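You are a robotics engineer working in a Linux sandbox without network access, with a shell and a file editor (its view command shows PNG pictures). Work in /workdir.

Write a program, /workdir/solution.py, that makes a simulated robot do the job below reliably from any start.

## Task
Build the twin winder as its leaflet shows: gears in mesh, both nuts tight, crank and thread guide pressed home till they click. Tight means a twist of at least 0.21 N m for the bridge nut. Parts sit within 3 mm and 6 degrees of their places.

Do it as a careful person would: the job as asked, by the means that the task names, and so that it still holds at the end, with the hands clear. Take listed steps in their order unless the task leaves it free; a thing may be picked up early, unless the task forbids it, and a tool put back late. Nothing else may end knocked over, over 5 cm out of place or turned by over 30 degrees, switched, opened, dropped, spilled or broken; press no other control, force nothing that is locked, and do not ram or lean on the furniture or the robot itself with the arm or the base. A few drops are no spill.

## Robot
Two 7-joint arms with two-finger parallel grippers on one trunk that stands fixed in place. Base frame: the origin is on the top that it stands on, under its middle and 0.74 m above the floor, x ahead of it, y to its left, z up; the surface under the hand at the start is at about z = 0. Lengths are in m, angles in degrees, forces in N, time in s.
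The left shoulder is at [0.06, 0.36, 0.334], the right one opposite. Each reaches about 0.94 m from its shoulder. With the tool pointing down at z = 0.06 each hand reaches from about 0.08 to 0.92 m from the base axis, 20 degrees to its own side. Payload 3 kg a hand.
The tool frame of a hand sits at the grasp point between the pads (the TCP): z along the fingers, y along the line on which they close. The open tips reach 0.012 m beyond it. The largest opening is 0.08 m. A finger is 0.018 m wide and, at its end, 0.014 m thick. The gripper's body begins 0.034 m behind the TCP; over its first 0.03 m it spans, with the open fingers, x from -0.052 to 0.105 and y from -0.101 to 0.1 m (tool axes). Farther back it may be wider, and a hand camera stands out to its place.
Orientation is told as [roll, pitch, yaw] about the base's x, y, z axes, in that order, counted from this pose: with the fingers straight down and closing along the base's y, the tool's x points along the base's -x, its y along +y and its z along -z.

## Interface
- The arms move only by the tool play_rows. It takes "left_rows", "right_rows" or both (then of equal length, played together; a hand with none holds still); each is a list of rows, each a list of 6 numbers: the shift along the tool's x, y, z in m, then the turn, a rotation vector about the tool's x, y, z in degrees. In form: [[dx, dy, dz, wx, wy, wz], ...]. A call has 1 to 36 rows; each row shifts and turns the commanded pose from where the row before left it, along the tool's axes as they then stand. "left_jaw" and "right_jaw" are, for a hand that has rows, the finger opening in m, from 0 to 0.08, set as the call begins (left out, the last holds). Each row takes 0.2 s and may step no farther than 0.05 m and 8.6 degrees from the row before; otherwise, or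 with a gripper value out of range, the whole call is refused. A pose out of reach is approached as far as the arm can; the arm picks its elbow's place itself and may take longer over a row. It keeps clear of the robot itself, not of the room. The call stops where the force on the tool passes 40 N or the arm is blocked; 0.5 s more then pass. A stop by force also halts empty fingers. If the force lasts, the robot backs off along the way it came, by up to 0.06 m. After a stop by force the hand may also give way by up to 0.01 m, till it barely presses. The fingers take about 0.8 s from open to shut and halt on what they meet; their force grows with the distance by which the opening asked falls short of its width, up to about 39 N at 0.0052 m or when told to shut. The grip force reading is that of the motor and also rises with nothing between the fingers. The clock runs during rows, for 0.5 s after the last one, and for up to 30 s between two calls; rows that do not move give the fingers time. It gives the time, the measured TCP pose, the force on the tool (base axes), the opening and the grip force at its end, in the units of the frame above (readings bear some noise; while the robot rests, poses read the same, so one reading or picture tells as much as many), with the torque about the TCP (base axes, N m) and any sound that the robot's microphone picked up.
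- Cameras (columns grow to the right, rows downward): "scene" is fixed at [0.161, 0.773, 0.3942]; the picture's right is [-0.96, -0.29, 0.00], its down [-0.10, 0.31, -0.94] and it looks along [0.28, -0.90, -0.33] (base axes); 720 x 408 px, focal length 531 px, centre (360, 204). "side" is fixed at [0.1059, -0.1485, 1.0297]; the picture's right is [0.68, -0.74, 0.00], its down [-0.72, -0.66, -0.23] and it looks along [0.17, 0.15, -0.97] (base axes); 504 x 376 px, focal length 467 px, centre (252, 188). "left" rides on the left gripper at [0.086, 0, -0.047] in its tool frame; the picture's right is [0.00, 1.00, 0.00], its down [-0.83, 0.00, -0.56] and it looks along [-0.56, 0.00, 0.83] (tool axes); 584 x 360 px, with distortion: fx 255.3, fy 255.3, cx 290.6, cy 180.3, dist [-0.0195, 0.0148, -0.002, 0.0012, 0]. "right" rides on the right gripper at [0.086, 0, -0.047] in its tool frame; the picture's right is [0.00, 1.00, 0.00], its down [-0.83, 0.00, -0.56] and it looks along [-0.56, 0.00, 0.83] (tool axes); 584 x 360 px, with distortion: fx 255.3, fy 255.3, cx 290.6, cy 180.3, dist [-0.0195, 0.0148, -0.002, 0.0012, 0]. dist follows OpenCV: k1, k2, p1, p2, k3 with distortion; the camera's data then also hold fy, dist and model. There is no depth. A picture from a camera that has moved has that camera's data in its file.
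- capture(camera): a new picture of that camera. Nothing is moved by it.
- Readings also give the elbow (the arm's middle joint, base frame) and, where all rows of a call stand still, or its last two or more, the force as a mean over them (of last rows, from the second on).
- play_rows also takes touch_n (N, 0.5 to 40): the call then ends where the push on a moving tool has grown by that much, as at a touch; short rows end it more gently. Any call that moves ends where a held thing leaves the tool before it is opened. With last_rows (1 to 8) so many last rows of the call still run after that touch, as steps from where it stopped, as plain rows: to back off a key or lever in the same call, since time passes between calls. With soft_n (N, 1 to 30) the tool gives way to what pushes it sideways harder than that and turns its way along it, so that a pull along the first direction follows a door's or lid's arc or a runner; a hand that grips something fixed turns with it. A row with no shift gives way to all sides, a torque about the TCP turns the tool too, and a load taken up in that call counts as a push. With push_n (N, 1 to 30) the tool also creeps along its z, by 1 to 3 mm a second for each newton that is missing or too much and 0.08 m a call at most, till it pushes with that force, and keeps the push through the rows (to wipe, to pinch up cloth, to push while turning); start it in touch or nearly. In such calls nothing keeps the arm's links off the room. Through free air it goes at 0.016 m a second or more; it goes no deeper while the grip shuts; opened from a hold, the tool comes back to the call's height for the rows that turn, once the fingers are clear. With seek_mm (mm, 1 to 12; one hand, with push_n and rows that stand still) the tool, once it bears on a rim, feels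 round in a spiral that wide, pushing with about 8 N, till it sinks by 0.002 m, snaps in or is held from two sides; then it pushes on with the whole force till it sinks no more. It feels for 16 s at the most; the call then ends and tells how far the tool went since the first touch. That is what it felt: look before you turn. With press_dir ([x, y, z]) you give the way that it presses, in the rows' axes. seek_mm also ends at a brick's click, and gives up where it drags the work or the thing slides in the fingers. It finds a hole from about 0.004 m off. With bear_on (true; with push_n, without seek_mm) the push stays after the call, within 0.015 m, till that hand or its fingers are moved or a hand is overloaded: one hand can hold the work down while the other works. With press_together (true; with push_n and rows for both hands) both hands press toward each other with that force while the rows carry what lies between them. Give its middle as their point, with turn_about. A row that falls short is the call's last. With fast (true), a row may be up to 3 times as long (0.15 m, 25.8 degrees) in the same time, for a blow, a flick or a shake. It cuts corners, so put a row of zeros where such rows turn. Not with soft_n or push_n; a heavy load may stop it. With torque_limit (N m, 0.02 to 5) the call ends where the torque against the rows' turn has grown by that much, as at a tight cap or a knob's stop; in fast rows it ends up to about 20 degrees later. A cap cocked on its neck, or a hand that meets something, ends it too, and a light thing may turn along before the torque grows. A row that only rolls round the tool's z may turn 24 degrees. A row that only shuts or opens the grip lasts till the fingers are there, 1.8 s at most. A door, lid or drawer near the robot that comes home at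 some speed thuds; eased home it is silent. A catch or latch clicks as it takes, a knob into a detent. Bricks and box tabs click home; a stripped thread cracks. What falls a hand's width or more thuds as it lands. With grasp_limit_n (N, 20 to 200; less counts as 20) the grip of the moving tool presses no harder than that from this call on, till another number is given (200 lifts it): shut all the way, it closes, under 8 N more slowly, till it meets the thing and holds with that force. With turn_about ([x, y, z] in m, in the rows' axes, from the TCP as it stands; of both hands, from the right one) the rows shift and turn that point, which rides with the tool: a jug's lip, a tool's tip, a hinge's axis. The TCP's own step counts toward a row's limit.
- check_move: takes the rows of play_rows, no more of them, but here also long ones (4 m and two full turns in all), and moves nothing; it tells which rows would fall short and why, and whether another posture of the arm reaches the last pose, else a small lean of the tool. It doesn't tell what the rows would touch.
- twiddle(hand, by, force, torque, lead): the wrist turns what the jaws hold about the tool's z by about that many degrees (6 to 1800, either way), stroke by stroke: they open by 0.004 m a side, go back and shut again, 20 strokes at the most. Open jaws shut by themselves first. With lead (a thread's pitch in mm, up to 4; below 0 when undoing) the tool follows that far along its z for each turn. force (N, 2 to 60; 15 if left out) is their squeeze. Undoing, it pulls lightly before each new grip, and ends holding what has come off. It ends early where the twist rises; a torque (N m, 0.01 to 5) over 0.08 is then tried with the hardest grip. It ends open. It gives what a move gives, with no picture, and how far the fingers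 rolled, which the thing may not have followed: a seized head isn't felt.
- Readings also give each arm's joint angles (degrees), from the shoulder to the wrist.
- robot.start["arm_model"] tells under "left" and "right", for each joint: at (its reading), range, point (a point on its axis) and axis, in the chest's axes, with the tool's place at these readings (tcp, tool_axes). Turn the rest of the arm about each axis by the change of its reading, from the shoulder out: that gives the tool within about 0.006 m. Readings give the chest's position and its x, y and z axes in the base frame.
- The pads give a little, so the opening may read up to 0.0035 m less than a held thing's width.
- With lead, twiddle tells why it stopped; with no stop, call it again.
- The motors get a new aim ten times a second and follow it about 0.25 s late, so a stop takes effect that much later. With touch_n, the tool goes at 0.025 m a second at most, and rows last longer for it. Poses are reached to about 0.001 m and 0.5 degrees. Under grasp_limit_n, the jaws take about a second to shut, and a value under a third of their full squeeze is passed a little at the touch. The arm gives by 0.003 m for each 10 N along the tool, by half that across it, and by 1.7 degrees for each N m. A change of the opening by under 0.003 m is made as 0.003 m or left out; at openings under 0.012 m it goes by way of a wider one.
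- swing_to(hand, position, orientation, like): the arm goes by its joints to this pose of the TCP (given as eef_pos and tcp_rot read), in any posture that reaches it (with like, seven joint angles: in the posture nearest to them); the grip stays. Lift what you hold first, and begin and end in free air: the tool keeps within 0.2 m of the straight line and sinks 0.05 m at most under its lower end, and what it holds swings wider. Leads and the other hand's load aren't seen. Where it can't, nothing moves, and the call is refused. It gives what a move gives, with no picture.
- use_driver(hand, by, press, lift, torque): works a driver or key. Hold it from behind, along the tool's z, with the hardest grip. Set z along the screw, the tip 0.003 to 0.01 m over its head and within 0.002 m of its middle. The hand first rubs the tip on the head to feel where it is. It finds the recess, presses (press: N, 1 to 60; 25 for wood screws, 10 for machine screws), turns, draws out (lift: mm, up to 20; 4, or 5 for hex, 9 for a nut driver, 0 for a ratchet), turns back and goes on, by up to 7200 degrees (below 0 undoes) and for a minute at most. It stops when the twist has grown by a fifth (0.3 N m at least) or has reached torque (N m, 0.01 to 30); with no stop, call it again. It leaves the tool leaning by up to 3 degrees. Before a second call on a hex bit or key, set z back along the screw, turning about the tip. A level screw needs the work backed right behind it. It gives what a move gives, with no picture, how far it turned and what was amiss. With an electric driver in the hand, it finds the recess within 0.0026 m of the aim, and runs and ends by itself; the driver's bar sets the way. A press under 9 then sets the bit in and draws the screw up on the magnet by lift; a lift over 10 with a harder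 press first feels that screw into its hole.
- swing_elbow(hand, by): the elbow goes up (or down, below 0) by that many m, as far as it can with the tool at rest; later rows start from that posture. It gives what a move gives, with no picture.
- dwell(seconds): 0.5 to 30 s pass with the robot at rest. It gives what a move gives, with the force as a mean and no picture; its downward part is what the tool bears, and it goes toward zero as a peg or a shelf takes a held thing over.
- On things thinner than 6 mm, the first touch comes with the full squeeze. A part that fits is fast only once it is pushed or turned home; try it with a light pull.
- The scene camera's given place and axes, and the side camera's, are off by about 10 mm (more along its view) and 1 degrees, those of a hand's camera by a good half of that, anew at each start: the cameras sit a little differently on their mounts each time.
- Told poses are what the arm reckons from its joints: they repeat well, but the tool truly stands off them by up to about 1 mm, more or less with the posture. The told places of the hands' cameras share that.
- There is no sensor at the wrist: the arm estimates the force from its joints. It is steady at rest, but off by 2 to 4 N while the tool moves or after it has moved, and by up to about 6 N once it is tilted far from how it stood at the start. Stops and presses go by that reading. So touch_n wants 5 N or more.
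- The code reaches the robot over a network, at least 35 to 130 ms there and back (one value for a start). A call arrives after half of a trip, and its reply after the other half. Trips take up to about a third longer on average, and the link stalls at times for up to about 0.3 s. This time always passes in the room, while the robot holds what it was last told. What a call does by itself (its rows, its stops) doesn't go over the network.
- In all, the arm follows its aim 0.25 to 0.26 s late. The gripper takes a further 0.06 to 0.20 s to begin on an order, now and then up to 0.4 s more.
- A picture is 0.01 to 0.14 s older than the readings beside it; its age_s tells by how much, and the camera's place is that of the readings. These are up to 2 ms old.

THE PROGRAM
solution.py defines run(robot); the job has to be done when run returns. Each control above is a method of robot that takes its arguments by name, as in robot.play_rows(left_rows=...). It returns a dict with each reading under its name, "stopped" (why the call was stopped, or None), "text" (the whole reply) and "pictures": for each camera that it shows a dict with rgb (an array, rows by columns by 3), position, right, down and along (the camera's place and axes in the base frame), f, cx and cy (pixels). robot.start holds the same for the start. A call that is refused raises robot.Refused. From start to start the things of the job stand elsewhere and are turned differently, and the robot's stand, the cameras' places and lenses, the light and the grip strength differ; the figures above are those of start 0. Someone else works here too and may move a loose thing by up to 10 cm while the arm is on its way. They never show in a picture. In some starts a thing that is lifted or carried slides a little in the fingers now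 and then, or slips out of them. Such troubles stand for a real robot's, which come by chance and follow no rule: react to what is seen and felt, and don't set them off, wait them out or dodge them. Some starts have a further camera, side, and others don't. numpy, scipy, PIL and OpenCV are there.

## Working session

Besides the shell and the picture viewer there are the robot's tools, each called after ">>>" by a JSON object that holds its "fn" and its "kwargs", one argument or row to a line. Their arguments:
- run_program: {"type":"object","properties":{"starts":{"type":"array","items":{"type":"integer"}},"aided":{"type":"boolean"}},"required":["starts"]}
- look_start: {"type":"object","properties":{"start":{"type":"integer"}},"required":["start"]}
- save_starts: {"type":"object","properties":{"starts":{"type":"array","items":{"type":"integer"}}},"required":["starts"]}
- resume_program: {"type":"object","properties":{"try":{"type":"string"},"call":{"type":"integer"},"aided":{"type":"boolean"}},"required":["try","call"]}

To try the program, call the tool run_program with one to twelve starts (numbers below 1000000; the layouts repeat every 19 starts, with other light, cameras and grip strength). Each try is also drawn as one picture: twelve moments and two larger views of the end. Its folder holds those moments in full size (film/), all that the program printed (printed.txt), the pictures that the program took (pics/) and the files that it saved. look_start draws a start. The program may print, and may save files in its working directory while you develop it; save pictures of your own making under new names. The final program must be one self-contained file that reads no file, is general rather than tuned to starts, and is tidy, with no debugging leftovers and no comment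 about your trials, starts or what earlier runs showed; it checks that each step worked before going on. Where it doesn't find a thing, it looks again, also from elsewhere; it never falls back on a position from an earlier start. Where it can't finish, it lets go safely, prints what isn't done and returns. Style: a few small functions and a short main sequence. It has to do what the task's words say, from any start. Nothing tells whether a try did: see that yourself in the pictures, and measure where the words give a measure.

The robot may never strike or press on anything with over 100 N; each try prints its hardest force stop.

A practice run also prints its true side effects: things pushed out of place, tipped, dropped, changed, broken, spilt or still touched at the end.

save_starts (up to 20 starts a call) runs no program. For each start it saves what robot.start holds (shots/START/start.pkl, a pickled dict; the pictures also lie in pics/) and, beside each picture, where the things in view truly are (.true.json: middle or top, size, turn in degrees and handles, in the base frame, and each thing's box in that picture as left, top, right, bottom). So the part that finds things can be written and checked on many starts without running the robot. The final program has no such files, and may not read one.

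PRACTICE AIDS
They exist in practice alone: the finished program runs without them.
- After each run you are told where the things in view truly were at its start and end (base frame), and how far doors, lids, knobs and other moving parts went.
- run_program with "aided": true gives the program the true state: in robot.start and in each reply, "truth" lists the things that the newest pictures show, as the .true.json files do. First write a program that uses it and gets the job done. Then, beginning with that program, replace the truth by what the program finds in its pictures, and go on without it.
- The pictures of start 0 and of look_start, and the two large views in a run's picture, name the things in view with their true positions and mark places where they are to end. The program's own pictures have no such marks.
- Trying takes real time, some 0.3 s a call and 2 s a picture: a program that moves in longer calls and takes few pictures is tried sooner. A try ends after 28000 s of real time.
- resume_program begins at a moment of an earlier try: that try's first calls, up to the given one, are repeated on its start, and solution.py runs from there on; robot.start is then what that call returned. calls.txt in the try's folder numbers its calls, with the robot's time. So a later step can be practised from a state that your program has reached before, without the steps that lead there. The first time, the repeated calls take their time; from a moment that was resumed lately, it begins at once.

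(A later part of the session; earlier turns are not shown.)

```bash
cd /workdir && ./lg 0 025 | awk '/CHECKPOINT.*spindle/{f=1} f' | head -110 | cut -c1-150
```

```text
== CHECKPOINT 92 spindle gear
plan idler gear [305. 302. 9.] 0 seat 0 1.5 right slant 0 0 at [-0. -0. 39.] 29 [ 55 38 18 87 -13 55 19]
 #93 t194.1 w422 swing l [-345.5 523.7 231.4] F [1.1, -1.1, 0.6] gap 80.0 
 #94 t199.3 w427 swing r [304.9 301.9 175.2] F [0.1, 0.9, -1.1] gap 21.7 
 #96 t201.8 w430 play_ r {right_jaw: 0.029} [306.8 302.4 83.9] F [-1.2, 0.5, 0.2] gap 28.7 
 locate 0.73 [-0.69 0. -0.02] [-0. -0. 0.51]
 #98 t204.2 w434 play_ r {touch_n: 9} [305.7 302.2 46.3] F [0.7, -0.5, -0.3] gap 28.7 
 #99 t205.6 w439 play_ r {right_jaw: 0.0} [305.6 302.2 46.4] F [0.7, -0.4, -0.1] gap 14.8 
 #100 t207.5 w444 play_ r [305.8 301.8 173.3] F [-0.1, 0.0, -1.5] gap 14.8 
 #101 t210.5 w449 swing r [317.1 -40.4 174.6] F [-0.2, 1.3, -1.6] gap 14.8 
 #102 t212.9 w453 play_ r [317.6 -40.3 83.2] F [0.3, -0.2, -0.1] gap 14.8 
 free [-0.57 0.12 -0.31 -0. 0.2 -0.24]
 hand [-0.86 0.11 -0. 0.01 0.24 -0.21] 0.64
 plate [ 0.18 -0.23 0.14]
 want [319.07 -40.6 56.78]
 #104 t214.4 w456 play_ r [319.6 -40.5 75.4] F [-0.6, 0.4, -1.0] gap 14.8 
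 #105 t216.5 w463 play_ r {touch_n: 6} [318.7 -40.3 64.1] F [-0.5, 1.5, 0.4] gap 14.8 STOP 7: touch
 height 7.3
 #106 t219.2 w480 play_ r {push_n: 8} [318.8 -38.7 62.3] F [-1.9, 5.7, 6.2] gap 14.8 
 height 5.5
 #107 t220.2 w484 play_ r [318.3 -42.2 79. ] F [0.0, 0.3, -1.1] gap 14.8 
 free [ 0.77 -0.05 -0.31 -0.3 -0.01 1.25]
 hand [ 0.48 -0.03 -0. -0.08 -0.04 1.25] 0.44
 plate [ 0.3 -0.29 0.13]
 want [319.44 -40.85 56.78]
 #109 t221.3 w488 play_ r [320.3 -41.1 76.1] F [-0.3, -0.2, -0.7] gap 14.8 
 #110 t223.0 w493 play_ r {touch_n: 6} [319.3 -39.8 70.4] F [-0.9, 1.0, 0.5] gap 14.8 STOP 6: touch
 height 13.6
 #111 t223.9 w495 play_ r [318.4 -40.5 82.9] F [-0.5, 0.9, -1.5] gap 14.8 
 free [-0.97 -0.51 0.4 -0.2 0.29 1.33]
 hand [-0.61 -0.45 0. -0.06 -0.03 1.57] 0.5
 plate [ 0.47 -0.28 0.2 ]
 want [318.58 -40.43 56.78]
 #113 t225.2 w498 play_ r [318.7 -40.4 75.2] F [0.0, 0.8, -0.7] gap 14.8 
 #114 t226.7 w502 play_ r {touch_n: 6} [318.8 -40.2 70.2] F [-0.5, 0.4, 0.1] gap 14.8 STOP 4: touch
 height 13.4
 #115 t227.6 w504 play_ r [318.5 -41.1 83. ] F [-0.2, 1.3, -1.3] gap 14.8 
 free [ 0.51 -0.03 -0.69 -0.2 0.72 1.12]
 hand [-0.04 -0.09 -0. -0.08 0.15 1.49] 0.5
 plate [ 0.44 -0.05 0.1 ]
 want [318.71 -41.34 56.77]
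 #117 t229.0 w507 play_ r [318.4 -40.9 75.1] F [-0.6, 0.9, -1.1] gap 14.8 
 #118 t230.4 w512 play_ r {touch_n: 6} [319.6 -41.1 70.2] F [0.0, 0.7, 1.1] gap 14.8 STOP 4: touch
 height 13.4
 #119 t231.4 w515 play_ r [317.6 -40.7 82.3] F [0.7, 1.6, -2.7] gap 14.8 
 free [-0.21 0.68 0.13 -0.19 0.68 0.47]
 hand [-0.01 0.71 0. -0.06 0.23 0.63] 0.55
 plate [ 0.15 -0.32 0.18]
 want [319.8 -40.27 56.78]
 #121 t232.7 w517 play_ r [320. -40.6 76. ] F [1.0, -0.1, -2.9] gap 14.8 
 #122 t234.4 w522 play_ r {touch_n: 6} [320.8 -39.8 70.2] F [1.2, 1.3, -0.7] gap 14.8 STOP 6: touch
 height 13.4
 #123 t235.4 w524 play_ r [318.1 -40.8 82.5] F [-0.1, 1.3, -1.2] gap 14.8 
 free [-0.08 -0.41 0.05 0. 0.71 -0.25]
 hand [ 0.04 -0.42 0. 0. 0.22 -0.1 ] 0.51
 plate [ 0.4 -0.11 0.14]
 want [320.5 -41.83 56.78]
 #125 t236.8 w527 play_ r [321. -41.6 76.4] F [-0.2, 1.7, -1.3] gap 14.8 
 #126 t238.4 w534 play_ r {touch_n: 6} [320.4 -41.3 70.2] F [-0.2, 1.6, -1.4] gap 14.8 STOP 5: touch
 height 13.4
 #127 t239.3 w537 play_ r [317.8 -41.2 82.8] F [-0.2, 0.6, -1.0] gap 14.8 
 free [-0.1 -0.04 0.2 -0.08 0.87 -0.08]
 hand [ 0.26 -0.04 0. -0.01 0.32 0.06] 0.58
 plate [ 0.29 -0.28 0.13]
 want [317.8 -39.39 56.78]
 #129 t240.6 w539 play_ r [317.6 -40. 75.8] F [-0.7, 0.8, -0.9] gap 14.8 
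 #130 t242.9 w545 play_ r {touch_n: 6} [317.8 -38.6 62.9] F [0.0, 2.0, -0.9] gap 14.8 STOP 9: touch
 height 6.1
 #131 t245.7 w560 play_ r {push_n: 8} [318. -37.3 61. ] F [-2.9, 2.5, 7.4] gap 14.8 
 height 4.2
SETBACK the idler gear does not go in
 #132 t248.6 w566 play_ r [317.7 -39.6 170. ] F [-0.2, 0.9, -1.6] gap 14.8 
 #133 t252.3 w572 swing r [334.6 294.8 175.3] F [0.2, 0.4, -1.0] gap 14.8 
 #134 t254.9 w576 play_ r [335.4 294.5 65.4] F [0.0, 0.1, -0.7] gap 14.8 
 #135 t257.4 w581 play_ r {touch_n: 5} [335.1 295.7 45.8] F [-0.4, -0.4, -0.2] gap 14.8 STOP 9: touch
 #136 t258.4 w585 play_ r {right_jaw: 0.022} [335. 295.3 45.8] F [0.0, -0.1, -0.2] gap 21.7 
 #137 t260.3 w591 play_ r [334. 295.1 173.5] F [-0.5, 1.6, -0.8] gap 21.7 
 #138 t264.3 w594 swing r [368.8 282.5 211.7] F [-0.6, 1.3, -1.2] gap 21.7 
 #140 t266.6 w597 swing r [340.2 257.8 211.4] F [0.2, 1.8, -0.9] gap 21.7 
 #142 t268.9 w600 swing r [305.5 271.3 211.9] F [0.7, -0.1, -1.2] gap 21.7 
 #144 t271.3 w603 swing r [298.7 308.4 211.9] F [-0.8, -0.3, -1.1] gap 21.7 
 #146 t278.8 w611 swing r [340.3 332.1 212.2] F [0.0, 0.4, -0.5] gap 21.7 
 #148 t280.7 w614 swing r [362.8 318.9 211.9] F [0.7, 0.2, 0.1] gap 21.7 
plan idler gear [352. 308. 39.] 139 air 0 3.7 right slant 4 134 at [-4. 1. 15.] 52 [ 51 38 19 89 -18 51 40]
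 #150 t292.9 w631 swing r [339.6 298.4 174.6] F [0.3, 2.1, -0.2] gap 21.7 
 #152 t295.5 w634 play_ r {right_jaw: 0.052} [340.5 298.8 66.3] F [-0.5, 1.3, -0.9] gap 51.6 
 locate 0.6 [-0.05 -0.05 -0.43] [-0.47 -0.98 0.43]
 #154 t298.1 w637 play_ r {touch_n: 9} [343. 300.9 28.1] F [-0.2, 1.3, -1.1] gap 51.6 
 #155 t299.5 w642 play_ r {right_jaw: 0.0} [343. 300.8 28. ] F [-0.1, 1.3, -0.7] gap 38.3 
 #156 t301.6 w646 play_ r [343. 300.9 173.5] F [-0.9, 0.9, -1.8] gap 38.3 
 free [-0.26 -0.34 0.07 -0.03 -0.06 -0.28]
 hand [-0.14 -0.33 0. -0.01 -0.05 -0.26] 0.35
 #158 t306.3 w655 swing r [339.5 -0.1 214.8] F [3.5, 0.1, -2.8] gap 38.3 
 #159 t312.2 w663 swing l [369.5 93.7 231.3] F [-1.7, -3.0, 2.0] gap 80.0 
 posture differs [ 20. 2. -8. 150. 78. 85. -183.] [3.4, 2.3, 8.9, 150.1, 78.0, 84.6, -182.9]
 #162 t313.7 w667 play_ l {left_jaw: 0.025} [355.7 58.7 224.5] F [0.2, -2.1, 0.9] gap 25.2 
 locate 0.37 [ 0.07 -0.35 -0.31] [ 0.59 0.81 -2.95]
 #164 t316.4 w671 play_ l {touch_n: 9} [343.5 22.8 218.7] F [-2.0, -2.8, 0.4] gap 25.2 
 #165 t317.9 w674 play_ l {left_jaw: 0.0} [343.3 23. 218.4] F [-2.1, -3.0, 0.3] gap 6.4 
SETBACK the idler gear is not in the fingers
 #166 t319.0 w676 play_ l [360.8 73.6 227.4] F [-2.2, -2.7, -1.1] gap 0.0 STOP 4: the held thing left the tool
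 #167 t319.7 w677 play_ r [339.5 -0.4 214.8] F [2.9, 0.7, -2.2] gap 38.3 
 #168 t325.8 w685 swing l [-345.7 523. 231.1] F [-0.6, 1.2, 1.4] gap 0.0 
 #169 t333.5 w697 swing r [331.3 292.5 175.4] F [-0.6, 0.9, -0.9] gap 38.3 
 #170 t335.0 w700 play_ r [333.2 293.4 150.6] F [-0.2, -0.7, -1.1] gap 38.3 right hand out of reach, approached as far as the arm can: row 4 (row 4: t
 #171 t336.7 w702 play_ r {touch_n: 5} [330.8 289.6 148.6] F [-0.5, -0.2, -1.0] gap 38.3 right hand out of reach, approached as far as the arm can: ro
 #172 t337.7 w704 play_ r {right_jaw: 0.045} [330.8 289.6 148.5] F [-0.5, -0.3, -1.1] gap 45.2 heard: thud
 #173 t338.4 w705 play_ r [330.7 289.6 150.5] F [-0.6, 0.1, -0.8] gap 45.2 right hand out of reach, approached as far as the arm can: row 1 (row 1: th
 #174 t339.3 w705 swing l [-345.5 523. 231. ] F [-0.7, 1.3, 1.4] gap 0.0 
SETBACK the right arm found no way
```

```bash
cd /workdir && cat ins; ./ins 025 all | grep -i "gear" | cut -c1-150; cat src/d_see.py
```

```text
#!/usr/bin/env python3
import sys,re,glob,numpy as np
for d in sorted(glob.glob(f'/workdir/runs/{sys.argv[1]}_start*')):
    L=[l for l in open(d+'/log.txt') if ' capture ' not in l]; kind=''; out=[]
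    V=lambda l:np.array(re.search(r'\[([^\]]*)\]',l)[1].split(),float)
    for i,l in enumerate(L):
        if l.startswith('plan'): kind=l[5:l.index('[')].split()[-1]+('/'+re.search(r'slant \d+ (\d+)',l)[1])
        if l.startswith('  want'):
            hs=[];j=i+1;e=None
            while j<len(L) and ('height' in L[j] or 'push_n' in L[j] or 'touch_n' in L[j] or not hs):
                if 'height' in L[j]: hs.append(L[j].split()[1])
                if 'seek_mm' in L[j]: hs.append('S'+str((V(L[j])-V(l))[:2].round(1)))
                if 'touch_n' in L[j] and e is None: e=(V(L[j])-V(l))[:2]
                j+=1
            if len(sys.argv)>2 or any('S' in h for h in hs) or (hs and float(hs[-1])>2 and 'nut' not in kind): out.append(f"{kind} e{np.linalg.norm(e):.1f} {' '.join(hs)}")
    print(d[14:],'; '.join(out))
025_start0 bush/0 e0.5 6.4 2.1 0.7; bush/0 e0.1 0.6; bush/0 e0.8 6.5 0.5; bush/0 e0.4 0.2; gear/7 e0.8 -0.0; gear/0 e0.5 7.3 5.5; gear/0 e1.1 13.6; ge
025_start1 bush/7 e0.7 9.7; bush/7 e0.4 9.6; bush/7 e1.0 6.1 1.5 1.2; bush/7 e0.6 6.1 0.8; bush/7 e1.1 5.9 1.4 1.4; bush/0 e0.7 6.4 -0.3; gear/0 e0.4 
025_start11 bush/7 e0.6 -0.1; bush/7 e0.5 -0.0; bush/7 e0.9 12.0; bush/7 e0.9 1.9 1.6 -0.6; bush/90 e0.1 -0.2; gear/0 e0.6 1.6 1.6; gear/127 e0.5 0.7;
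025_start16 bush/0 e1.1 6.5 1.7 -0.9; bush/0 e0.7 9.3; bush/0 e0.3 8.8; bush/0 e0.4 7.9 3.3 -1.0; bush/0 e0.6 9.6; bush/0 e0.4 9.5; bush/0 e0.6 7.0 -0
025_start17 bush/0 e0.3 -0.1; bush/0 e0.9 5.9 0.0; bush/0 e0.7 9.2; bush/0 e0.6 9.2; bush/0 e0.4 8.8; bush/0 e0.5 8.8; bush/0 e0.3 8.8; bush/0 e0.2 9.
025_start18 bush/0 e0.4 9.6; bush/0 e0.6 9.5; bush/0 e0.7 -0.4; bush/7 e0.2 6.2 -0.1; bush/7 e0.4 7.3 2.5 0.2; bush/0 e0.1 8.9; bush/0 e0.9 9.5; bush/
025_start3 bush/0 e0.1 1.0; bush/0 e0.3 8.0 2.4 -0.3; bush/0 e1.0 6.8 1.9 0.5; bush/0 e0.4 0.1; gear/7 e0.4 -0.2; gear/30 e0.9 13.6; gear/30 e0.5 14.2
025_start4 bush/0 e0.4 7.7 2.3 -0.6; bush/0 e0.5 5.9 0.0; bush/0 e0.5 6.5 0.9; bush/0 e0.7 6.5 1.1 -0.4; gear/0 e0.5 0.3; gear/7 e1.2 -0.6; gear/0 e1.
025_start5 bush/0 e0.6 0.0; bush/0 e0.3 9.5; bush/0 e1.7 9.0; bush/0 e0.5 8.8; bush/0 e0.7 8.1 4.4 -1.1; bush/7 e0.7 1.6 1.5 1.2; bush/14 e0.4 7.8 3.0
025_start6 bush/7 e1.2 6.1 -0.3; bush/0 e0.4 9.2; bush/0 e0.9 9.6; bush/0 e0.2 8.6; bush/0 e0.8 -0.4; bush/0 e0.6 -0.1; bush/0 e0.2 -0.2; gear/7 e1.1 

# ---------------------------------------------------------------- seeing


class View:
    """An undistorted picture with the camera's pose. `screens` are the shapes that may hide things in it."""

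    def __init__(self, picture, arm):
        self.lens = np.array([[picture["f"], 0, picture["cx"]],
                              [0, picture.get("fy", picture["f"]), picture["cy"]], [0, 0, 1]])
        self.size = picture["rgb"].shape[1::-1]
        maps = cv2.initUndistortRectifyMap(self.lens, np.array(picture.get("dist", np.zeros(5)), float), None,
                                           self.lens, self.size, cv2.CV_32FC1)
        self.rgb = cv2.remap(np.ascontiguousarray(picture["rgb"]), *maps, cv2.INTER_CUBIC,
                             borderMode=cv2.BORDER_REPLICATE)
        self.log = np.log(cv2.GaussianBlur(self.rgb.astype(np.float32), (0, 0), 0.6) + 40)
        self.told = shift(*np.multiply(picture["position"], 1000))
        axes = np.transpose([picture["right"], picture["down"], picture["along"]])
        self.told[:3, :3] = Rotation.from_matrix(axes).as_matrix()
        self.screens = []
        self.correct(arm)

    def correct(self, arm):
        self.pose, self.palette = arm.told_error @ self.told @ arm.mount_error, arm.palette

    def pixels(self, in_camera):
        return (in_camera @ self.lens.T)[..., :2] / np.maximum(in_camera[..., 2:], 1e-3)

    def project(self, points):
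        return self.pixels(apply(inv(self.pose), points))

    def on_level(self, pixels, level):
        rays = np.c_[pixels, np.ones(len(pixels))] @ inv(self.lens).T @ self.pose[:3, :3].T
        return self.pose[:3, 3] + rays * (level - self.pose[2, 3]) / np.minimum(rays[:, 2:], -0.01)

    def paints(self):
        return self.palette[tuple(cv2.split(cv2.GaussianBlur(self.rgb, (0, 0), 0.6) // 4))]

    def blurred(self, image=None):
        """This view with its picture, or another in its place, blurred enough to smooth a gear's teeth."""
        view = copy.copy(self)
        view.log = cv2.GaussianBlur(self.log if image is None else image, (0, 0), 1.6)
        return view

    def shows(self, points, screens=()):
        pixels = self.project(points)
        shown = ((pixels > 4) & (pixels < np.subtract(self.size, 5))).all(-1)
        for shape, pose in [*self.screens, *screens]:
            local = apply(inv(pose), np.r_[points[shown], [self.pose[:3, 3]]])
            shown[shown] = ~shape.hides(local[:-1], local[-1])
        return shown


def sample(image, pixels):
    """Image values at an array of places that has two leading axes."""
    return cv2.remap(image, pixels.astype(np.float32), None, cv2.INTER_LINEAR, borderMode=cv2.BORDER_REPLICATE)


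def palette_for(mat_colour):
    """A table of the likeliest paint for every colour, for a camera that shows the mat in this log colour."""
    colours = np.log(np.indices((64, 64, 64)).transpose(1, 2, 3, 0) * 4 + 41.5) - mat_colour
    colours = colours @ [[1 / 3, 1, 0.5], [1 / 3, -1, 0.5], [1 / 3, 0, -1]]
    return np.argmax([(8 + (((colours - paint[:3]) / paint[3:]) ** 2).sum(-1)) ** -6 / np.prod(paint[3:])
                      for paint in PAINTS.values()], 0).astype(np.uint8)


def outline_in(view, shape, pose, screens=()):
    """The shape's visible edge points (in its own frame), their pixels and their normals in the picture."""
    relative = inv(view.pose) @ pose
    points, tangents = shape.contour(inv(relative)[:3, 3])
    shown = view.shows(apply(pose, points), screens)
    points, tangents = points[shown], tangents[shown]
    pixels = view.pixels(apply(relative, points))
    along = unit(view.pixels(apply(relative, points + 0.1 * tangents)) - pixels)
    return points, pixels, along[:, ::-1] * [1, -1]


def nearest_edges(view, pixels, normals, reach):
    """How far along each normal the best edge lies, and how clear it is."""
    steps = np.arange(-reach - 1, reach + 1.1, 0.5)
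    profile = sample(view.log, pixels[:, None] + steps[:, None] * normals[:, None])
    slope = norm(profile[:, 2:] - profile[:, :-2], axis=-1)
    before, peak, after = slope[:, :-2], slope[:, 1:-1], slope[:, 2:]
    clear = (peak >= before) * (peak > after) * peak ** 2 / (peak ** 2 + 0.05 ** 2)
    best = np.arange(len(pixels)), (clear * np.exp(-(steps[2:-2] / reach) ** 2)).argmax(1)
    between = 0.25 * (after - before)[best] / np.maximum((2 * peak - before - after)[best], 1e-6)
    return steps[2:-2][best[1]] + np.clip(between, -0.25, 0.25), clear[best]


def fit(shape, views, model, spread, reaches, screens=(), start=0.0):
    """Finds the numbers for which model(numbers, view), the shape's pose, lies on the pictures' edges.

    `spread` tells how far from zero each number is expected, `reaches` how far to look for edges in each round.
    """
    spread = np.array(spread, float)
    numbers = np.zeros(len(spread)) + start
    for reach in reaches:
        slopes, misses, weights = [np.zeros((0, len(spread)))], [[]], [[]]
        for view in views:
            points, pixels, normals = outline_in(view, shape, model(numbers, view), screens)
            if len(points):
                varied = np.array([model(numbers + 0.01 * step, view) for step in np.eye(len(spread))])
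                slopes.append(((view.project(apply(varied, points)) - pixels) * normals).sum(-1).T / 0.01)
                miss, clear = nearest_edges(view, pixels, normals, reach)
                misses.append(miss)
                weights.append(clear)
        slopes, misses, weights = map(np.concatenate, (slopes, misses, weights))
        step = np.zeros(len(spread))
        for tolerance in (reach, reach / 2, reach / 4, reach / 4):
            weighed = slopes.T * weights / (1 + ((misses - slopes @ step) / tolerance) ** 2) ** 2 / reach ** 2
            step = np.linalg.solve(weighed @ slopes + np.diag(spread ** -2), weighed @ misses - numbers / spread ** 2)
        numbers = numbers + step
    return numbers


def likeness(shape, pose, views, screens=()):
    """From 0 to 1: how well the pictures' edges and paints bear out that the shape is there."""
    edges, paints = [np.zeros(5)], [[0]]
    for view in views:
        _, pixels, normals = outline_in(view, shape, pose, screens)
        if len(pixels):
            miss, clear = nearest_edges(view, pixels, normals, 2.5)
            edges.append(clear * np.exp(-(miss / 1.5) ** 2))
        points, paint = shape.surface((inv(pose) @ view.pose)[:3, 3], pose[2, :3])
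        shown = view.shows(apply(pose, points), screens)
        columns, rows = view.project(apply(pose, points[shown])).round().astype(int).T
        paints.append(view.paints[rows, columns] == paint[shown])
    return np.concatenate(edges).mean() * min(1, 0.5 + 1.2 * np.concatenate(paints).mean())


def closest_views(views, point, count):
    views = [view for view in views if view.shows(point[None])[0]]
    return sorted(views, key=lambda view: norm(view.pose[:3, 3] - point))[:count]


class PaintCloud:
    """For each small cell over the table: the share of the views that show each paint there."""
    CELL, CORNER, CELLS = 2.5, np.array([-60, -640, -2.5]), (280, 480, 36)

    def __init__(self, views, ground):
        self.ground = ground(np.mgrid[:self.CELLS[0], :self.CELLS[1], :1].T[0] * self.CELL + self.CORNER)
        votes = np.zeros((*self.CELLS[::-1], PART_PAINTS + 1), np.uint8)
        for view in views:
            grid = np.mgrid[3:view.size[0]:6, 3:view.size[1]:6].T
            open_table = view.shows(view.on_level(grid.reshape(-1, 2), 0)).reshape(grid.shape[:2])
            usable = cv2.resize(cv2.erode(open_table.astype(np.uint8), None), view.size)
            marks = np.dstack([view.paints == paint for paint in range(PART_PAINTS)] + [usable]) * usable[..., None]
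            for level, layer in enumerate(votes):
                to_picture = view.lens @ (inv(view.pose) @ shift(*self.CORNER) @ shift(z=level * self.CELL))[:3]
                layer += cv2.warpPerspective(marks, to_picture[:, [0, 1, 3]] * [self.CELL, self.CELL, 1],
                                             self.CELLS[:2], flags=cv2.WARP_INVERSE_MAP | cv2.INTER_NEAREST)
        for layer in votes:
            layer[:] = layer * np.float32(255) / (layer[..., -1:] + np.float32(1))
        self.shares = votes

    def cells(self, points):
        cells = np.clip((points - self.CORNER) / self.CELL + 0.5, 0, np.subtract(self.CELLS, 1)).astype(int)
        return cells[..., 2], cells[..., 1], cells[..., 0]

    def lumps(self, paint, radius):
        """The places where the paint is thick over about that radius, the thickest first."""
        shares = ndimage.uniform_filter(self.shares[..., paint], (2, 3, 3))
        thick = cv2.GaussianBlur((shares.max(0) / 255) ** 3, (0, 0), 0.6 * radius / self.CELL)
        rows, columns = np.nonzero((thick == ndimage.maximum_filter(thick, 11)) & (thick > 0.06))
        cells = np.c_[columns, rows, np.average(np.indices((self.CELLS[2], len(rows)))[0], 0,
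                                                (shares[:, rows, columns] + 1.0) ** 8)]
        return cells[np.argsort(-thick[rows, columns])] * self.CELL + self.CORNER

    def rise(self, points):
        """How far each set of points has to go up to rest on the ground."""
        return (self.ground[self.cells(points)[1:]] - points[..., 2]).max(-1)

    def best_pose(self, shape, place, turns):
        """The resting pose near the place in which the shape's upper faces best match the paints, and how well."""
        skin = shape.skin[np.linspace(0, len(shape.skin) - 1, 80).astype(int)]
        turns = turns @ shift(*-shape.centre[0])
        points = apply(turns, skin[:, :3] - skin[:, 3:6])[:, None]
        rims = apply(turns, shape.rims[::3, :3])[:, None]
        weights = np.clip(turns[:, None, 2, :3] @ skin[:, 3:6].T + 0.3, 0, 1)
        places = np.tile(place, (len(turns), 1))
        for stride in (4.5, 1.5) if shape.radius[0] < 20 else (22, 6, 1.5):
            places = places[:, None] + stride * flat_grid(2)
            places[..., 2] += self.rise(places[:, :, None] + rims)
            shares = self.shares[(*self.cells(places[:, :, None] + points), shape.paints[skin[:, 6].astype(int)])]
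            scores = (shares * weights).sum(-1) / weights.sum(-1) / 255
            places = places[np.arange(len(turns)), scores.argmax(1)]
        best = scores.max(1).argmax()
        return scores.max(), shift(*places[best]) @ turns[best]


def flat_grid(count):
    return np.mgrid[-count:count + 1, -count:count + 1, :1].reshape(3, -1).T.astype(float)


def best_shift(shape, pose, views, offsets, screens=()):
    """The pose, shifted by that offset which puts most of its outline on edges."""
    scores = np.zeros(len(offsets))
    for view in views:
        points, _, normals = outline_in(view, shape, pose, screens)
        if len(points):
            pixels = view.project(apply(pose, points) + offsets[:, None])
            across, along = (((sample(view.log, pixels + step) - sample(view.log, pixels - step)) ** 2).sum(-1)
                             for step in (normals, normals[:, ::-1] * [1, -1]))
            scores += (across / (across + 4 * along + 0.1 ** 2)).sum(1)
    return shift(*offsets[np.argmax(scores - 1e-3 * norm(offsets, axis=1))]) @ pose
```

View /workdir/runs/025_start0/m103.jpg

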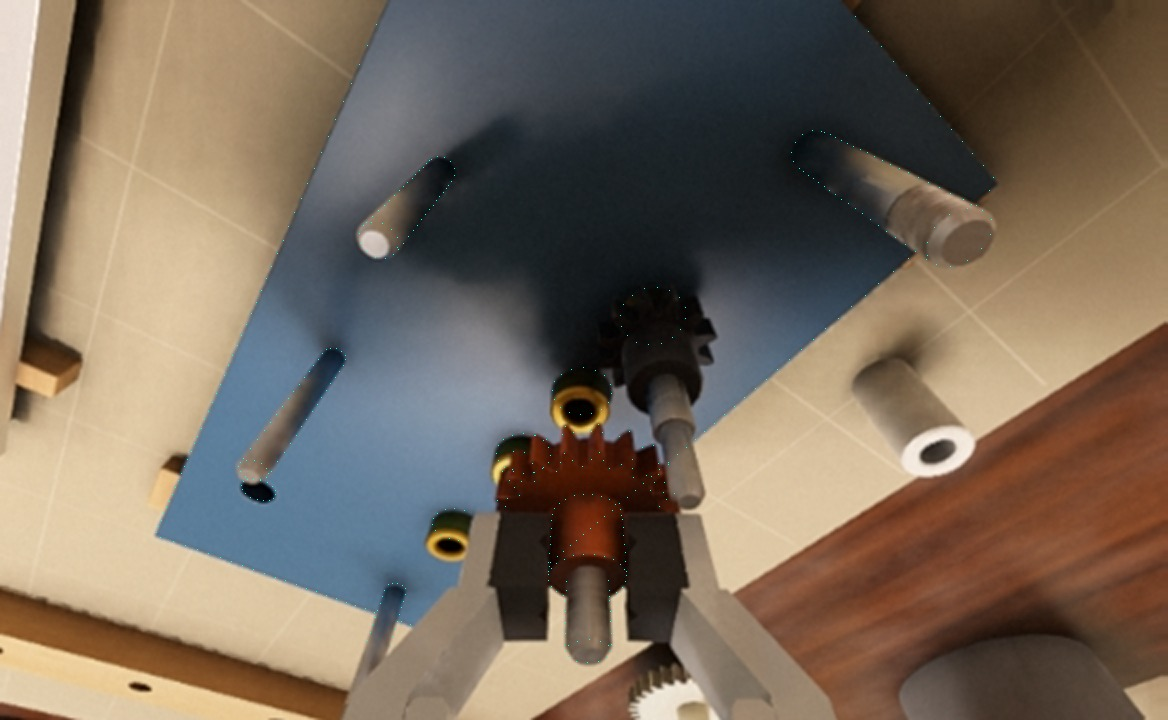

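```bash
cd /workdir && for r in 025 024 023 022 021 020; do ./ins $r all | python3 -c "
import sys
for l in sys.stdin:
    n,_,r=l.partition(' '); g=[x.strip().replace('gear','') for x in r.split(';') if 'gear' in x]
    if g: print(n,' | '.join(g))
"; done; ls runs/025_start0/pics | sed -n '1,200p' | tr '\n' ' '; cat dev0.py | head -40
```

```text
025_start0 /7 e0.8 -0.0 | /0 e0.5 7.3 5.5 | /0 e1.1 13.6 | /0 e0.3 13.4 | /0 e0.9 13.4 | /0 e1.1 13.4 | /0 e0.5 13.4 | /0 e0.8 6.1 4.2
025_start1 /0 e0.4 -0.0 | /7 e0.4 -0.2 | /7 e1.1 -0.4 | /7 e0.9 0.0
025_start11 /0 e0.6 1.6 1.6 | /127 e0.5 0.7 | /7 e0.4 -0.1 | /0 e0.3 -0.4
025_start16 /0 e0.9 -0.5 | /22 e0.2 -0.5 | /7 e0.9 -0.7 | /14 e0.2 -0.2
025_start17 /0 e0.6 0.6 | /7 e0.9 -0.1 | /7 e0.3 -0.5 | /0 e0.8 0.6
025_start18 /7 e0.7 -0.2 | /0 e0.2 -0.1 | /0 e0.4 -0.4 | /22 e0.8 0.2
025_start3 /7 e0.4 -0.2 | /30 e0.9 13.6 | /30 e0.5 14.2 | /30 e0.5 0.1 | /0 e0.2 13.9 | /0 e1.2 15.3 | /0 e0.8 10.6 3.7 | /0 e0.7 3.7 3.6 | /0 e0.6 15.3 | /0 e0.4 3.6 3.6 | /0 e0.4 16.9 | /0 e0.3 13.8 | /0 e1.6 0.0 | /7 e0.7 0.3
025_start4 /0 e0.5 0.3 | /7 e1.2 -0.6 | /0 e1.3 -0.1 | /22 e0.8 0.8
025_start5 /14 e0.4 0.2 | /7 e0.6 0.4 | /0 e1.4 11.7 -0.2 | /14 e1.0 1.2 1.2
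025_start6 /7 e1.1 -0.8 | /0 e0.3 -0.4 | /105 e0.3 0.7 | /7 e0.5 1.2 1.2
022_start0 /7 e1.1 -0.3 | /0 e1.7 0.0 | /135 e0.2 0.4 | /7 e1.4 0.6
022_start16 /0 e1.0 0.0 | /14 e0.3 -0.3 | /0 e0.3 -0.5 | /7 e0.3 -0.4
022_start18 /7 e0.5 -0.1 | /0 e0.2 0.1 | /0 e0.7 -0.1 | /14 e0.8 1.0 0.8
022_start2 /0 e0.3 11.6 -0.1 | /7 e0.6 0.0 | /0 e0.6 -0.5 | /7 e0.2 0.7
000_left.json 000_left.png 000_right.json 000_right.png 000_scene.json 000_scene.png 000_side.json 000_side.png 005_right.json 005_right.png 008_right.json 008_right.png 016_right.json 016_right.png 032_right.json 032_right.png 035_right.json 035_right.png 043_right.json 043_right.png 056_right.json 056_right.png 058_right.json 058_right.png 066_right.json 066_right.png 081_right.json 081_right.png 083_right.json 083_right.png 090_right.json 090_right.png 102_right.json 102_right.png 104_right.json 104_right.png 112_right.json 112_right.png 117_right.json 117_right.png 121_right.json 121_right.png 123_right.json 123_right.png 130_right.json 130_right.png 136_right.json 136_right.png 140_right.json 140_right.png 144_right.json 144_right.png 149_right.json 149_right.png 153_right.json 153_right.png 157_right.json 157_right.png 170_right.json 170_right.png 172_right.json 172_right.png 174_right.json 174_right.png 177_right.json 177_right.png 179_right.json 179_right.png 181_right.json 181_right.png 184_right.json 184_right.png 186_right.json 186_right.png 190_right.json 190_right.png 194_right.json 194_right.png 195_left.json 195_left.png 197_left.json 197_left.png import numpy as np, cv2, pickle, time
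from scipy.spatial.transform import Rotation as Rot
R0=np.diag([-1.,1,-1])
def rot(rpy): return Rot.from_euler('xyz',rpy,degrees=True).as_matrix()@R0
def ray(pic,u,v):
    K=np.array([[pic['f'],0,pic['cx']],[0,pic.get('fy',pic['f']),pic['cy']],[0,0,1]])
    x,y=cv2.undistortPoints(np.array([[[u,v]]],float),K,np.array(pic.get('dist',np.zeros(5)),float))[0,0]
    return np.array(pic['along'])+x*np.array(pic['right'])+y*np.array(pic['down'])
def hit(pic,u,v,ax,val):
    d=ray(pic,u,v); p=np.array(pic['position']); return p+d*(val-p[ax])/d[ax]
class B:
    def __init__(s,robot): s.r=robot; s.last=robot.start; s.n=0; s.pics=[]
    def pose(s,h): return np.array(s.last[h+'_eef_pos']),rot(s.last[h+'_tcp_rot'])
    def rows(s,p0,Ra,p1,Rb,step=.04,turn=8):
        w=Rot.from_matrix(Ra.T@Rb).as_rotvec(degrees=True)
        n=int(max(1,np.ceil(np.linalg.norm(p1-p0)/step),np.ceil(np.linalg.norm(w)/turn)))
        out=[];R=Ra
        for i in range(n):
            out.append([float(x) for x in (*(R.T@(p1-p0)/n),*(w/n))]); R=R@Rot.from_rotvec(w/n,degrees=True).as_matrix()
        return out
    def go(s,h,p,R=None,step=.04,**kw):
        p0,Ra=s.pose(h); R=Ra if R is None else R
        rows=s.rows(p0,Ra,np.array(p,float),R,step)
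        if 'jaw' in kw: kw[h+'_jaw']=kw.pop('jaw')
        while rows:
            s.last=s.r.play_rows(**{h+'_rows':rows[:36]},**kw); rows=rows[36:]
            if s.last['stopped']: print('STOP',s.last['stopped']); break
        q,Q=s.pose(h)
        print(h,'go',np.round(p,4),'err mm',np.round((q-p)*1000,1),'deg',np.round(Rot.from_matrix(Q@R.T).as_rotvec(degrees=True),2),'F',s.last[h+'_force'],'t',s.last['time'],'gap',s.last[h+'_finger_gap'],s.last[h+'_joint angles'])
        return s.last
    def cap(s,c,tag=''):
        r=s.r.capture(camera=c); p=r['pictures'][c]; p['read']={k:v for k,v in r.items() if k not in('pictures',)}; p['last']={k:v for k,v in s.last.items() if k not in('pictures',)}; p['cam']=c;p['tag']=tag
        s.pics.append(p); return p
    def save(s): pickle.dump(s.pics,open('pics.pkl','wb'))
CAM=np.array([.086,0,-.047]); ALONG=np.array([-.5617,0,.8273])
def view(target,dist,yaw,pitch,roll=0):
    R=rot([roll,pitch,yaw]); c=np.array(target)-R@ALONG*dist
    return c-R@CAM,R
def sheet(ims,cols,path,scale=1):
    from PIL import Image
```

```bash
cd /workdir && ./lg 3 025 | awk '/CHECKPOINT.*spindle/{f=1} f' | head -150 | grep -v "swing\|jaw" | cut -c1-130 | head -95; python -c "
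import cv2,numpy as np
a=[cv2.imread(f'runs/025_start0/m{n}.jpg') for n in (103,108)]
import glob; print(sorted(glob.glob('runs/025_start0/m*.jpg')))
a=[cv2.resize((255*(x[260:560,480:760]/255)**.5).astype('uint8'),None,fx=2.2,fy=2.2,interpolation=cv2.INTER_CUBIC) for x in a]
cv2.imwrite('v/a.png',np.hstack(a))" | tr -d "'" | sed 's/runs.025_start0.//g'
```

```text
== CHECKPOINT 163 spindle gear
plan idler gear [169. 279. -0.] 0 seat 0 5.3 right slant 30 30 at [ 1. -0. 39.] 29 [ 29 40 48 105 1 47 -94]
 locate 0.73 [-0.31 0.15 0.14] [ 0. 0. -0.07]
 #169 t351.9 w735 play_ r {touch_n: 9} [169.9 280.3 37.5] F [-0.5, 0.7, 0.8] gap 28.6 
 #171 t355.6 w741 play_ r [170.2 279.4 174.1] F [-0.6, 0.7, -0.2] gap 14.7 
 #173 t361.1 w750 play_ r [318.1 -38.4 81.9] F [1.2, 1.2, 0.0] gap 14.7 
 free [-0.57 -0.92 -0.67 -0.08 -0.1 -0.02]
 hand [-1.48 -0.93 -0.01 -0.03 -0.39 0.07] 0.31
 plate [-0.52 -0.01 0.19]
 want [318.79 -37.39 55.52]
 #175 t362.5 w753 play_ r [318.4 -37. 74.5] F [-0.6, 1.1, -0.2] gap 14.7 
 #176 t364.2 w757 play_ r {touch_n: 6} [319.5 -37.9 69.1] F [0.7, 0.5, -0.5] gap 14.7 STOP 5: touch
 height 13.6
 #177 t365.2 w760 play_ r [318.4 -36.3 82. ] F [0.3, -0.3, -1.5] gap 14.7 
 free [ 0.64 0.1 -0.24 0.03 -0.06 0.08]
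 hand [ 0.37 0.09 -0. 0.01 -0.09 0.07] 0.31
 plate [-0.48 0.18 0.17]
 want [318.68 -36.58 55.7 ]
 #179 t366.7 w762 play_ r [318.9 -36.6 74.6] F [1.5, 0.9, -0.9] gap 14.7 
 #180 t368.1 w767 play_ r {touch_n: 6} [318.8 -36.1 69.9] F [0.4, 0.7, 0.6] gap 14.7 STOP 4: touch
 height 14.2
 #181 t369.1 w770 play_ r [318.9 -38.8 81.9] F [0.2, 0.6, -2.0] gap 14.7 
 free [ 0.55 0.09 -0.35 0.01 0.29 -0.24]
 hand [ 0.12 0.09 -0. -0. 0.12 -0.3 ] 0.33
 plate [-0.49 0.06 0.29]
 want [318.27 -38.46 55.76]
 #183 t370.6 w773 play_ r [318.7 -37.9 74.1] F [0.0, 0.8, -2.1] gap 14.7 
 #184 t373.2 w780 play_ r {touch_n: 6} [317.8 -38.7 55.9] F [0.6, 1.7, 1.0] gap 14.7 STOP 10: touch
 height 0.1
 #186 t376.8 w785 play_ r [331.8 -14.9 173.5] F [0.8, 0.3, -0.7] gap 21.6 
 seated 0.58
== CHECKPOINT 187 idler gear
plan spindle gear [497. 245. 9.] 0 seat 0 1.1 right slant 0 0 at [ 0. 0. 39.] 29 [ 54 45 0 74 0 60 -144]
 locate 0.71 [-0.8 -0.44 0. ] [-0. -0. 0.24]
 #192 t385.9 w795 play_ r {touch_n: 9} [495.7 245.3 46.5] F [0.1, -1.6, 0.5] gap 28.6 
 #194 t389.5 w802 play_ r [495.9 244.3 173.8] F [0.5, -1.2, -0.8] gap 14.5 
 #196 t395.9 w811 play_ r [318. -9.7 82.3] F [-0.1, -1.2, 0.4] gap 14.7 
 free [-1.48 -0.55 -0.33 -0.23 -0.66 0.87]
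 hand [-2.07 -0.56 -0. -0.07 -0.42 1.05] 0.63
 plate [0.58 0.12 0.19]
 want [317.79 -10.9 56.65]
 #198 t397.4 w813 play_ r [318.3 -10.5 76.1] F [-0.5, 0.4, 0.7] gap 14.7 
 #199 t399.0 w817 play_ r {touch_n: 6} [318. -10.8 70.5] F [-0.7, -0.2, 0.7] gap 14.7 STOP 5: touch
 height 13.9
 #200 t400.1 w819 play_ r [317.1 -11.3 82.6] F [-0.7, 0.2, -0.5] gap 14.7 
 free [ 0.42 -0.38 0.28 -0.16 -0.27 0.79]
 hand [ 0.83 -0.38 0. -0.06 -0.27 0.75] 0.64
 plate [ 0.54 -0.08 0.16]
 want [317.62 -11.05 56.64]
 #202 t401.5 w822 play_ r [317.2 -11.2 75.4] F [-0.1, -1.4, 0.7] gap 14.5 
 #203 t403.0 w827 play_ r {touch_n: 6} [317.7 -9.9 71.9] F [0.8, 0.8, 0.5] gap 14.5 STOP 4: touch
 height 15.3
 #204 t404.2 w830 play_ r [317.9 -11. 82.8] F [-0.4, -0.6, -1.3] gap 14.5 
 free [-0.4 0.17 0.56 0.04 -0.12 0.05]
 hand [ 0.1 0.16 0. 0.02 -0.02 -0.09] 0.45
 plate [ 0.52 -0.06 0.17]
 want [318.18 -9.36 56.64]
 #206 t405.7 w833 play_ r [317.2 -9.3 75.3] F [-0.9, -0.9, -0.4] gap 14.5 
 #207 t407.6 w839 play_ r {touch_n: 6} [318.5 -8.6 67.2] F [1.2, 0.1, 1.4] gap 14.5 STOP 7: touch
 height 10.6
 #208 t410.5 w853 play_ r {push_n: 8} [318.5 -8.8 60.3] F [0.2, 1.1, 2.2] gap 14.5 
 height 3.7
 #209 t411.9 w858 play_ r [317.6 -11.1 81.3] F [-0.3, -1.0, -1.0] gap 14.5 
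 free [ 0.25 0.09 0.14 -0.04 0.89 0.23]
 hand [ 0.48 0.12 -0. -0.03 0.28 0.27] 0.48
 plate [ 0.3 -0.08 0.15]
 want [317.3 -9.7 56.64]
 #211 t413.4 w860 play_ r [317.3 -8.8 75.4] F [-0.2, -0.3, -1.0] gap 14.5 
 #212 t415.9 w869 play_ r {touch_n: 6} [318. -9.5 60.3] F [-0.2, -0.5, 0.2] gap 14.5 STOP 9: touch
 height 3.7
 #213 t418.7 w882 play_ r {push_n: 8} [318.1 -9.2 60.2] F [0.0, -0.2, 8.5] gap 14.5 
 height 3.6
 #214 t419.9 w886 play_ r [317.1 -11. 79.9] F [-0.1, -0.7, -0.8] gap 14.5 
 free [ 0.31 -0.2 0.97 -0.02 0.76 -0.07]
 hand [ 1.63 -0.31 0. -0.01 0.33 0.18] 0.49
 plate [ 0.62 -0.04 0.14]
 want [319.21 -8.31 56.63]
 #216 t421.4 w888 play_ r [319.3 -8. 75.8] F [-0.3, -0.3, 0.6] gap 14.5 
 #217 t422.9 w891 play_ r {touch_n: 6} [318.7 -8.6 71.9] F [-0.9, -0.2, 0.3] gap 14.5 STOP 5: touch
 height 15.3
 #218 t424.0 w892 play_ r [318. -7.6 83. ] F [-0.5, -1.0, -0.6] gap 14.5 
 free [-0.06 0.07 0.23 0.17 0.25 -0.25]
 hand [ 0.29 -0.03 0. 0.02 0.04 -0.07] 0.48
 plate [ 0.46 -0.09 0.16]
 want [317.83 -9.49 56.63]
 #220 t425.6 w895 play_ r [317.8 -9.8 75.6] F [-0.3, -0.8, 0.9] gap 14.5 
 #221 t428.0 w903 play_ r {touch_n: 6} [318.2 -9.3 60.2] F [0.0, -0.3, 1.7] gap 14.5 STOP 9: touch
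 height 3.6
 #222 t430.9 w916 play_ r {push_n: 8} [318.5 -8.9 60.2] F [-1.0, -0.7, 7.9] gap 14.5 
 height 3.6
 #223 t432.1 w920 play_ r [317.7 -8.1 80.2] F [0.0, -1.1, -0.6] gap 14.5 
 free [-0.79 0.34 0.41 -0.05 -0.29 -0.14]
 hand [-0.38 0.34 0. -0.03 -0.16 -0.08] 0.48
 plate [0.44 0.07 0.21]
 want [319.65 -6.78 56.64]
[m103.jpg, m108.jpg, m112.jpg, m116.jpg, m12.jpg, m120.jpg, m124.jpg, m128.jpg, m153.jpg, m163.jpg, m26.jpg, m32.jpg, m44.jpg, m50.jpg, m6.jpg, m63.jpg, m69.jpg, m81.jpg, m87.jpg, m97.jpg]
```

View /workdir/v/a.png

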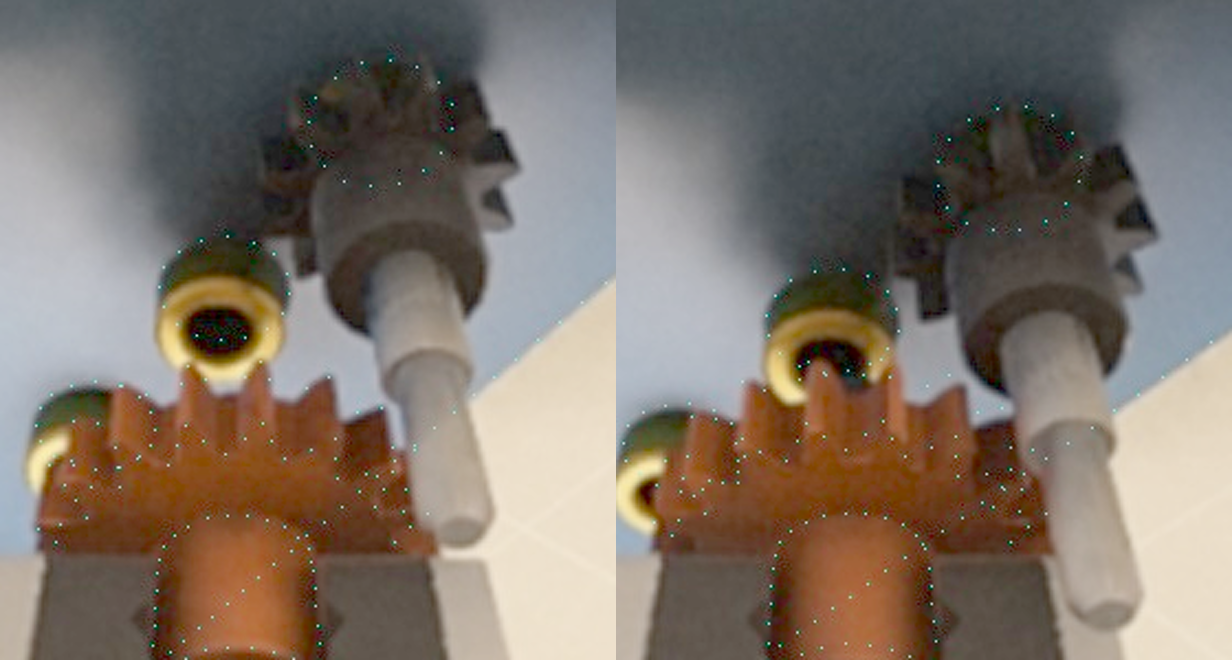

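```bash
cd /workdir && python -c "
import cv2,numpy as np
a=[cv2.imread(f'runs/025_start3/m{n}.jpg') for n in (197,210,219)]
a=[cv2.resize((255*(x[240:720,400:800]/255)**.6).astype('uint8'),None,fx=1.2,fy=1.2,interpolation=cv2.INTER_CUBIC) for x in a]
cv2.imwrite('v/a.png',np.hstack(a))"
```

```text
(no output)
```

View /workdir/v/a.png

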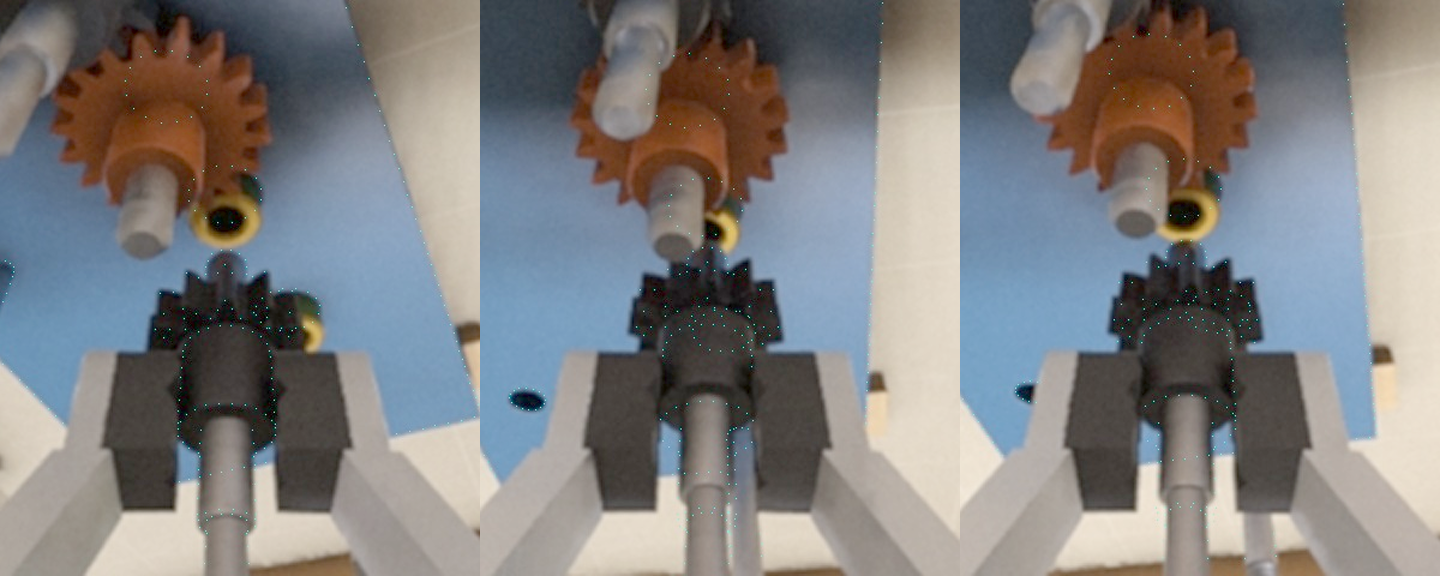

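```bash
cd /workdir && python -c "
import cv2,numpy as np
a=[cv2.imread(f'runs/025_start0/m{n}.jpg') for n in (153,163)]
a=[cv2.resize((255*(x[140:600,360:840]/255)**.7).astype('uint8'),None,fx=1.2,fy=1.2,interpolation=cv2.INTER_CUBIC) for x in a]
cv2.imwrite('v/a.png',np.hstack(a))"
```

```text
(no output)
```

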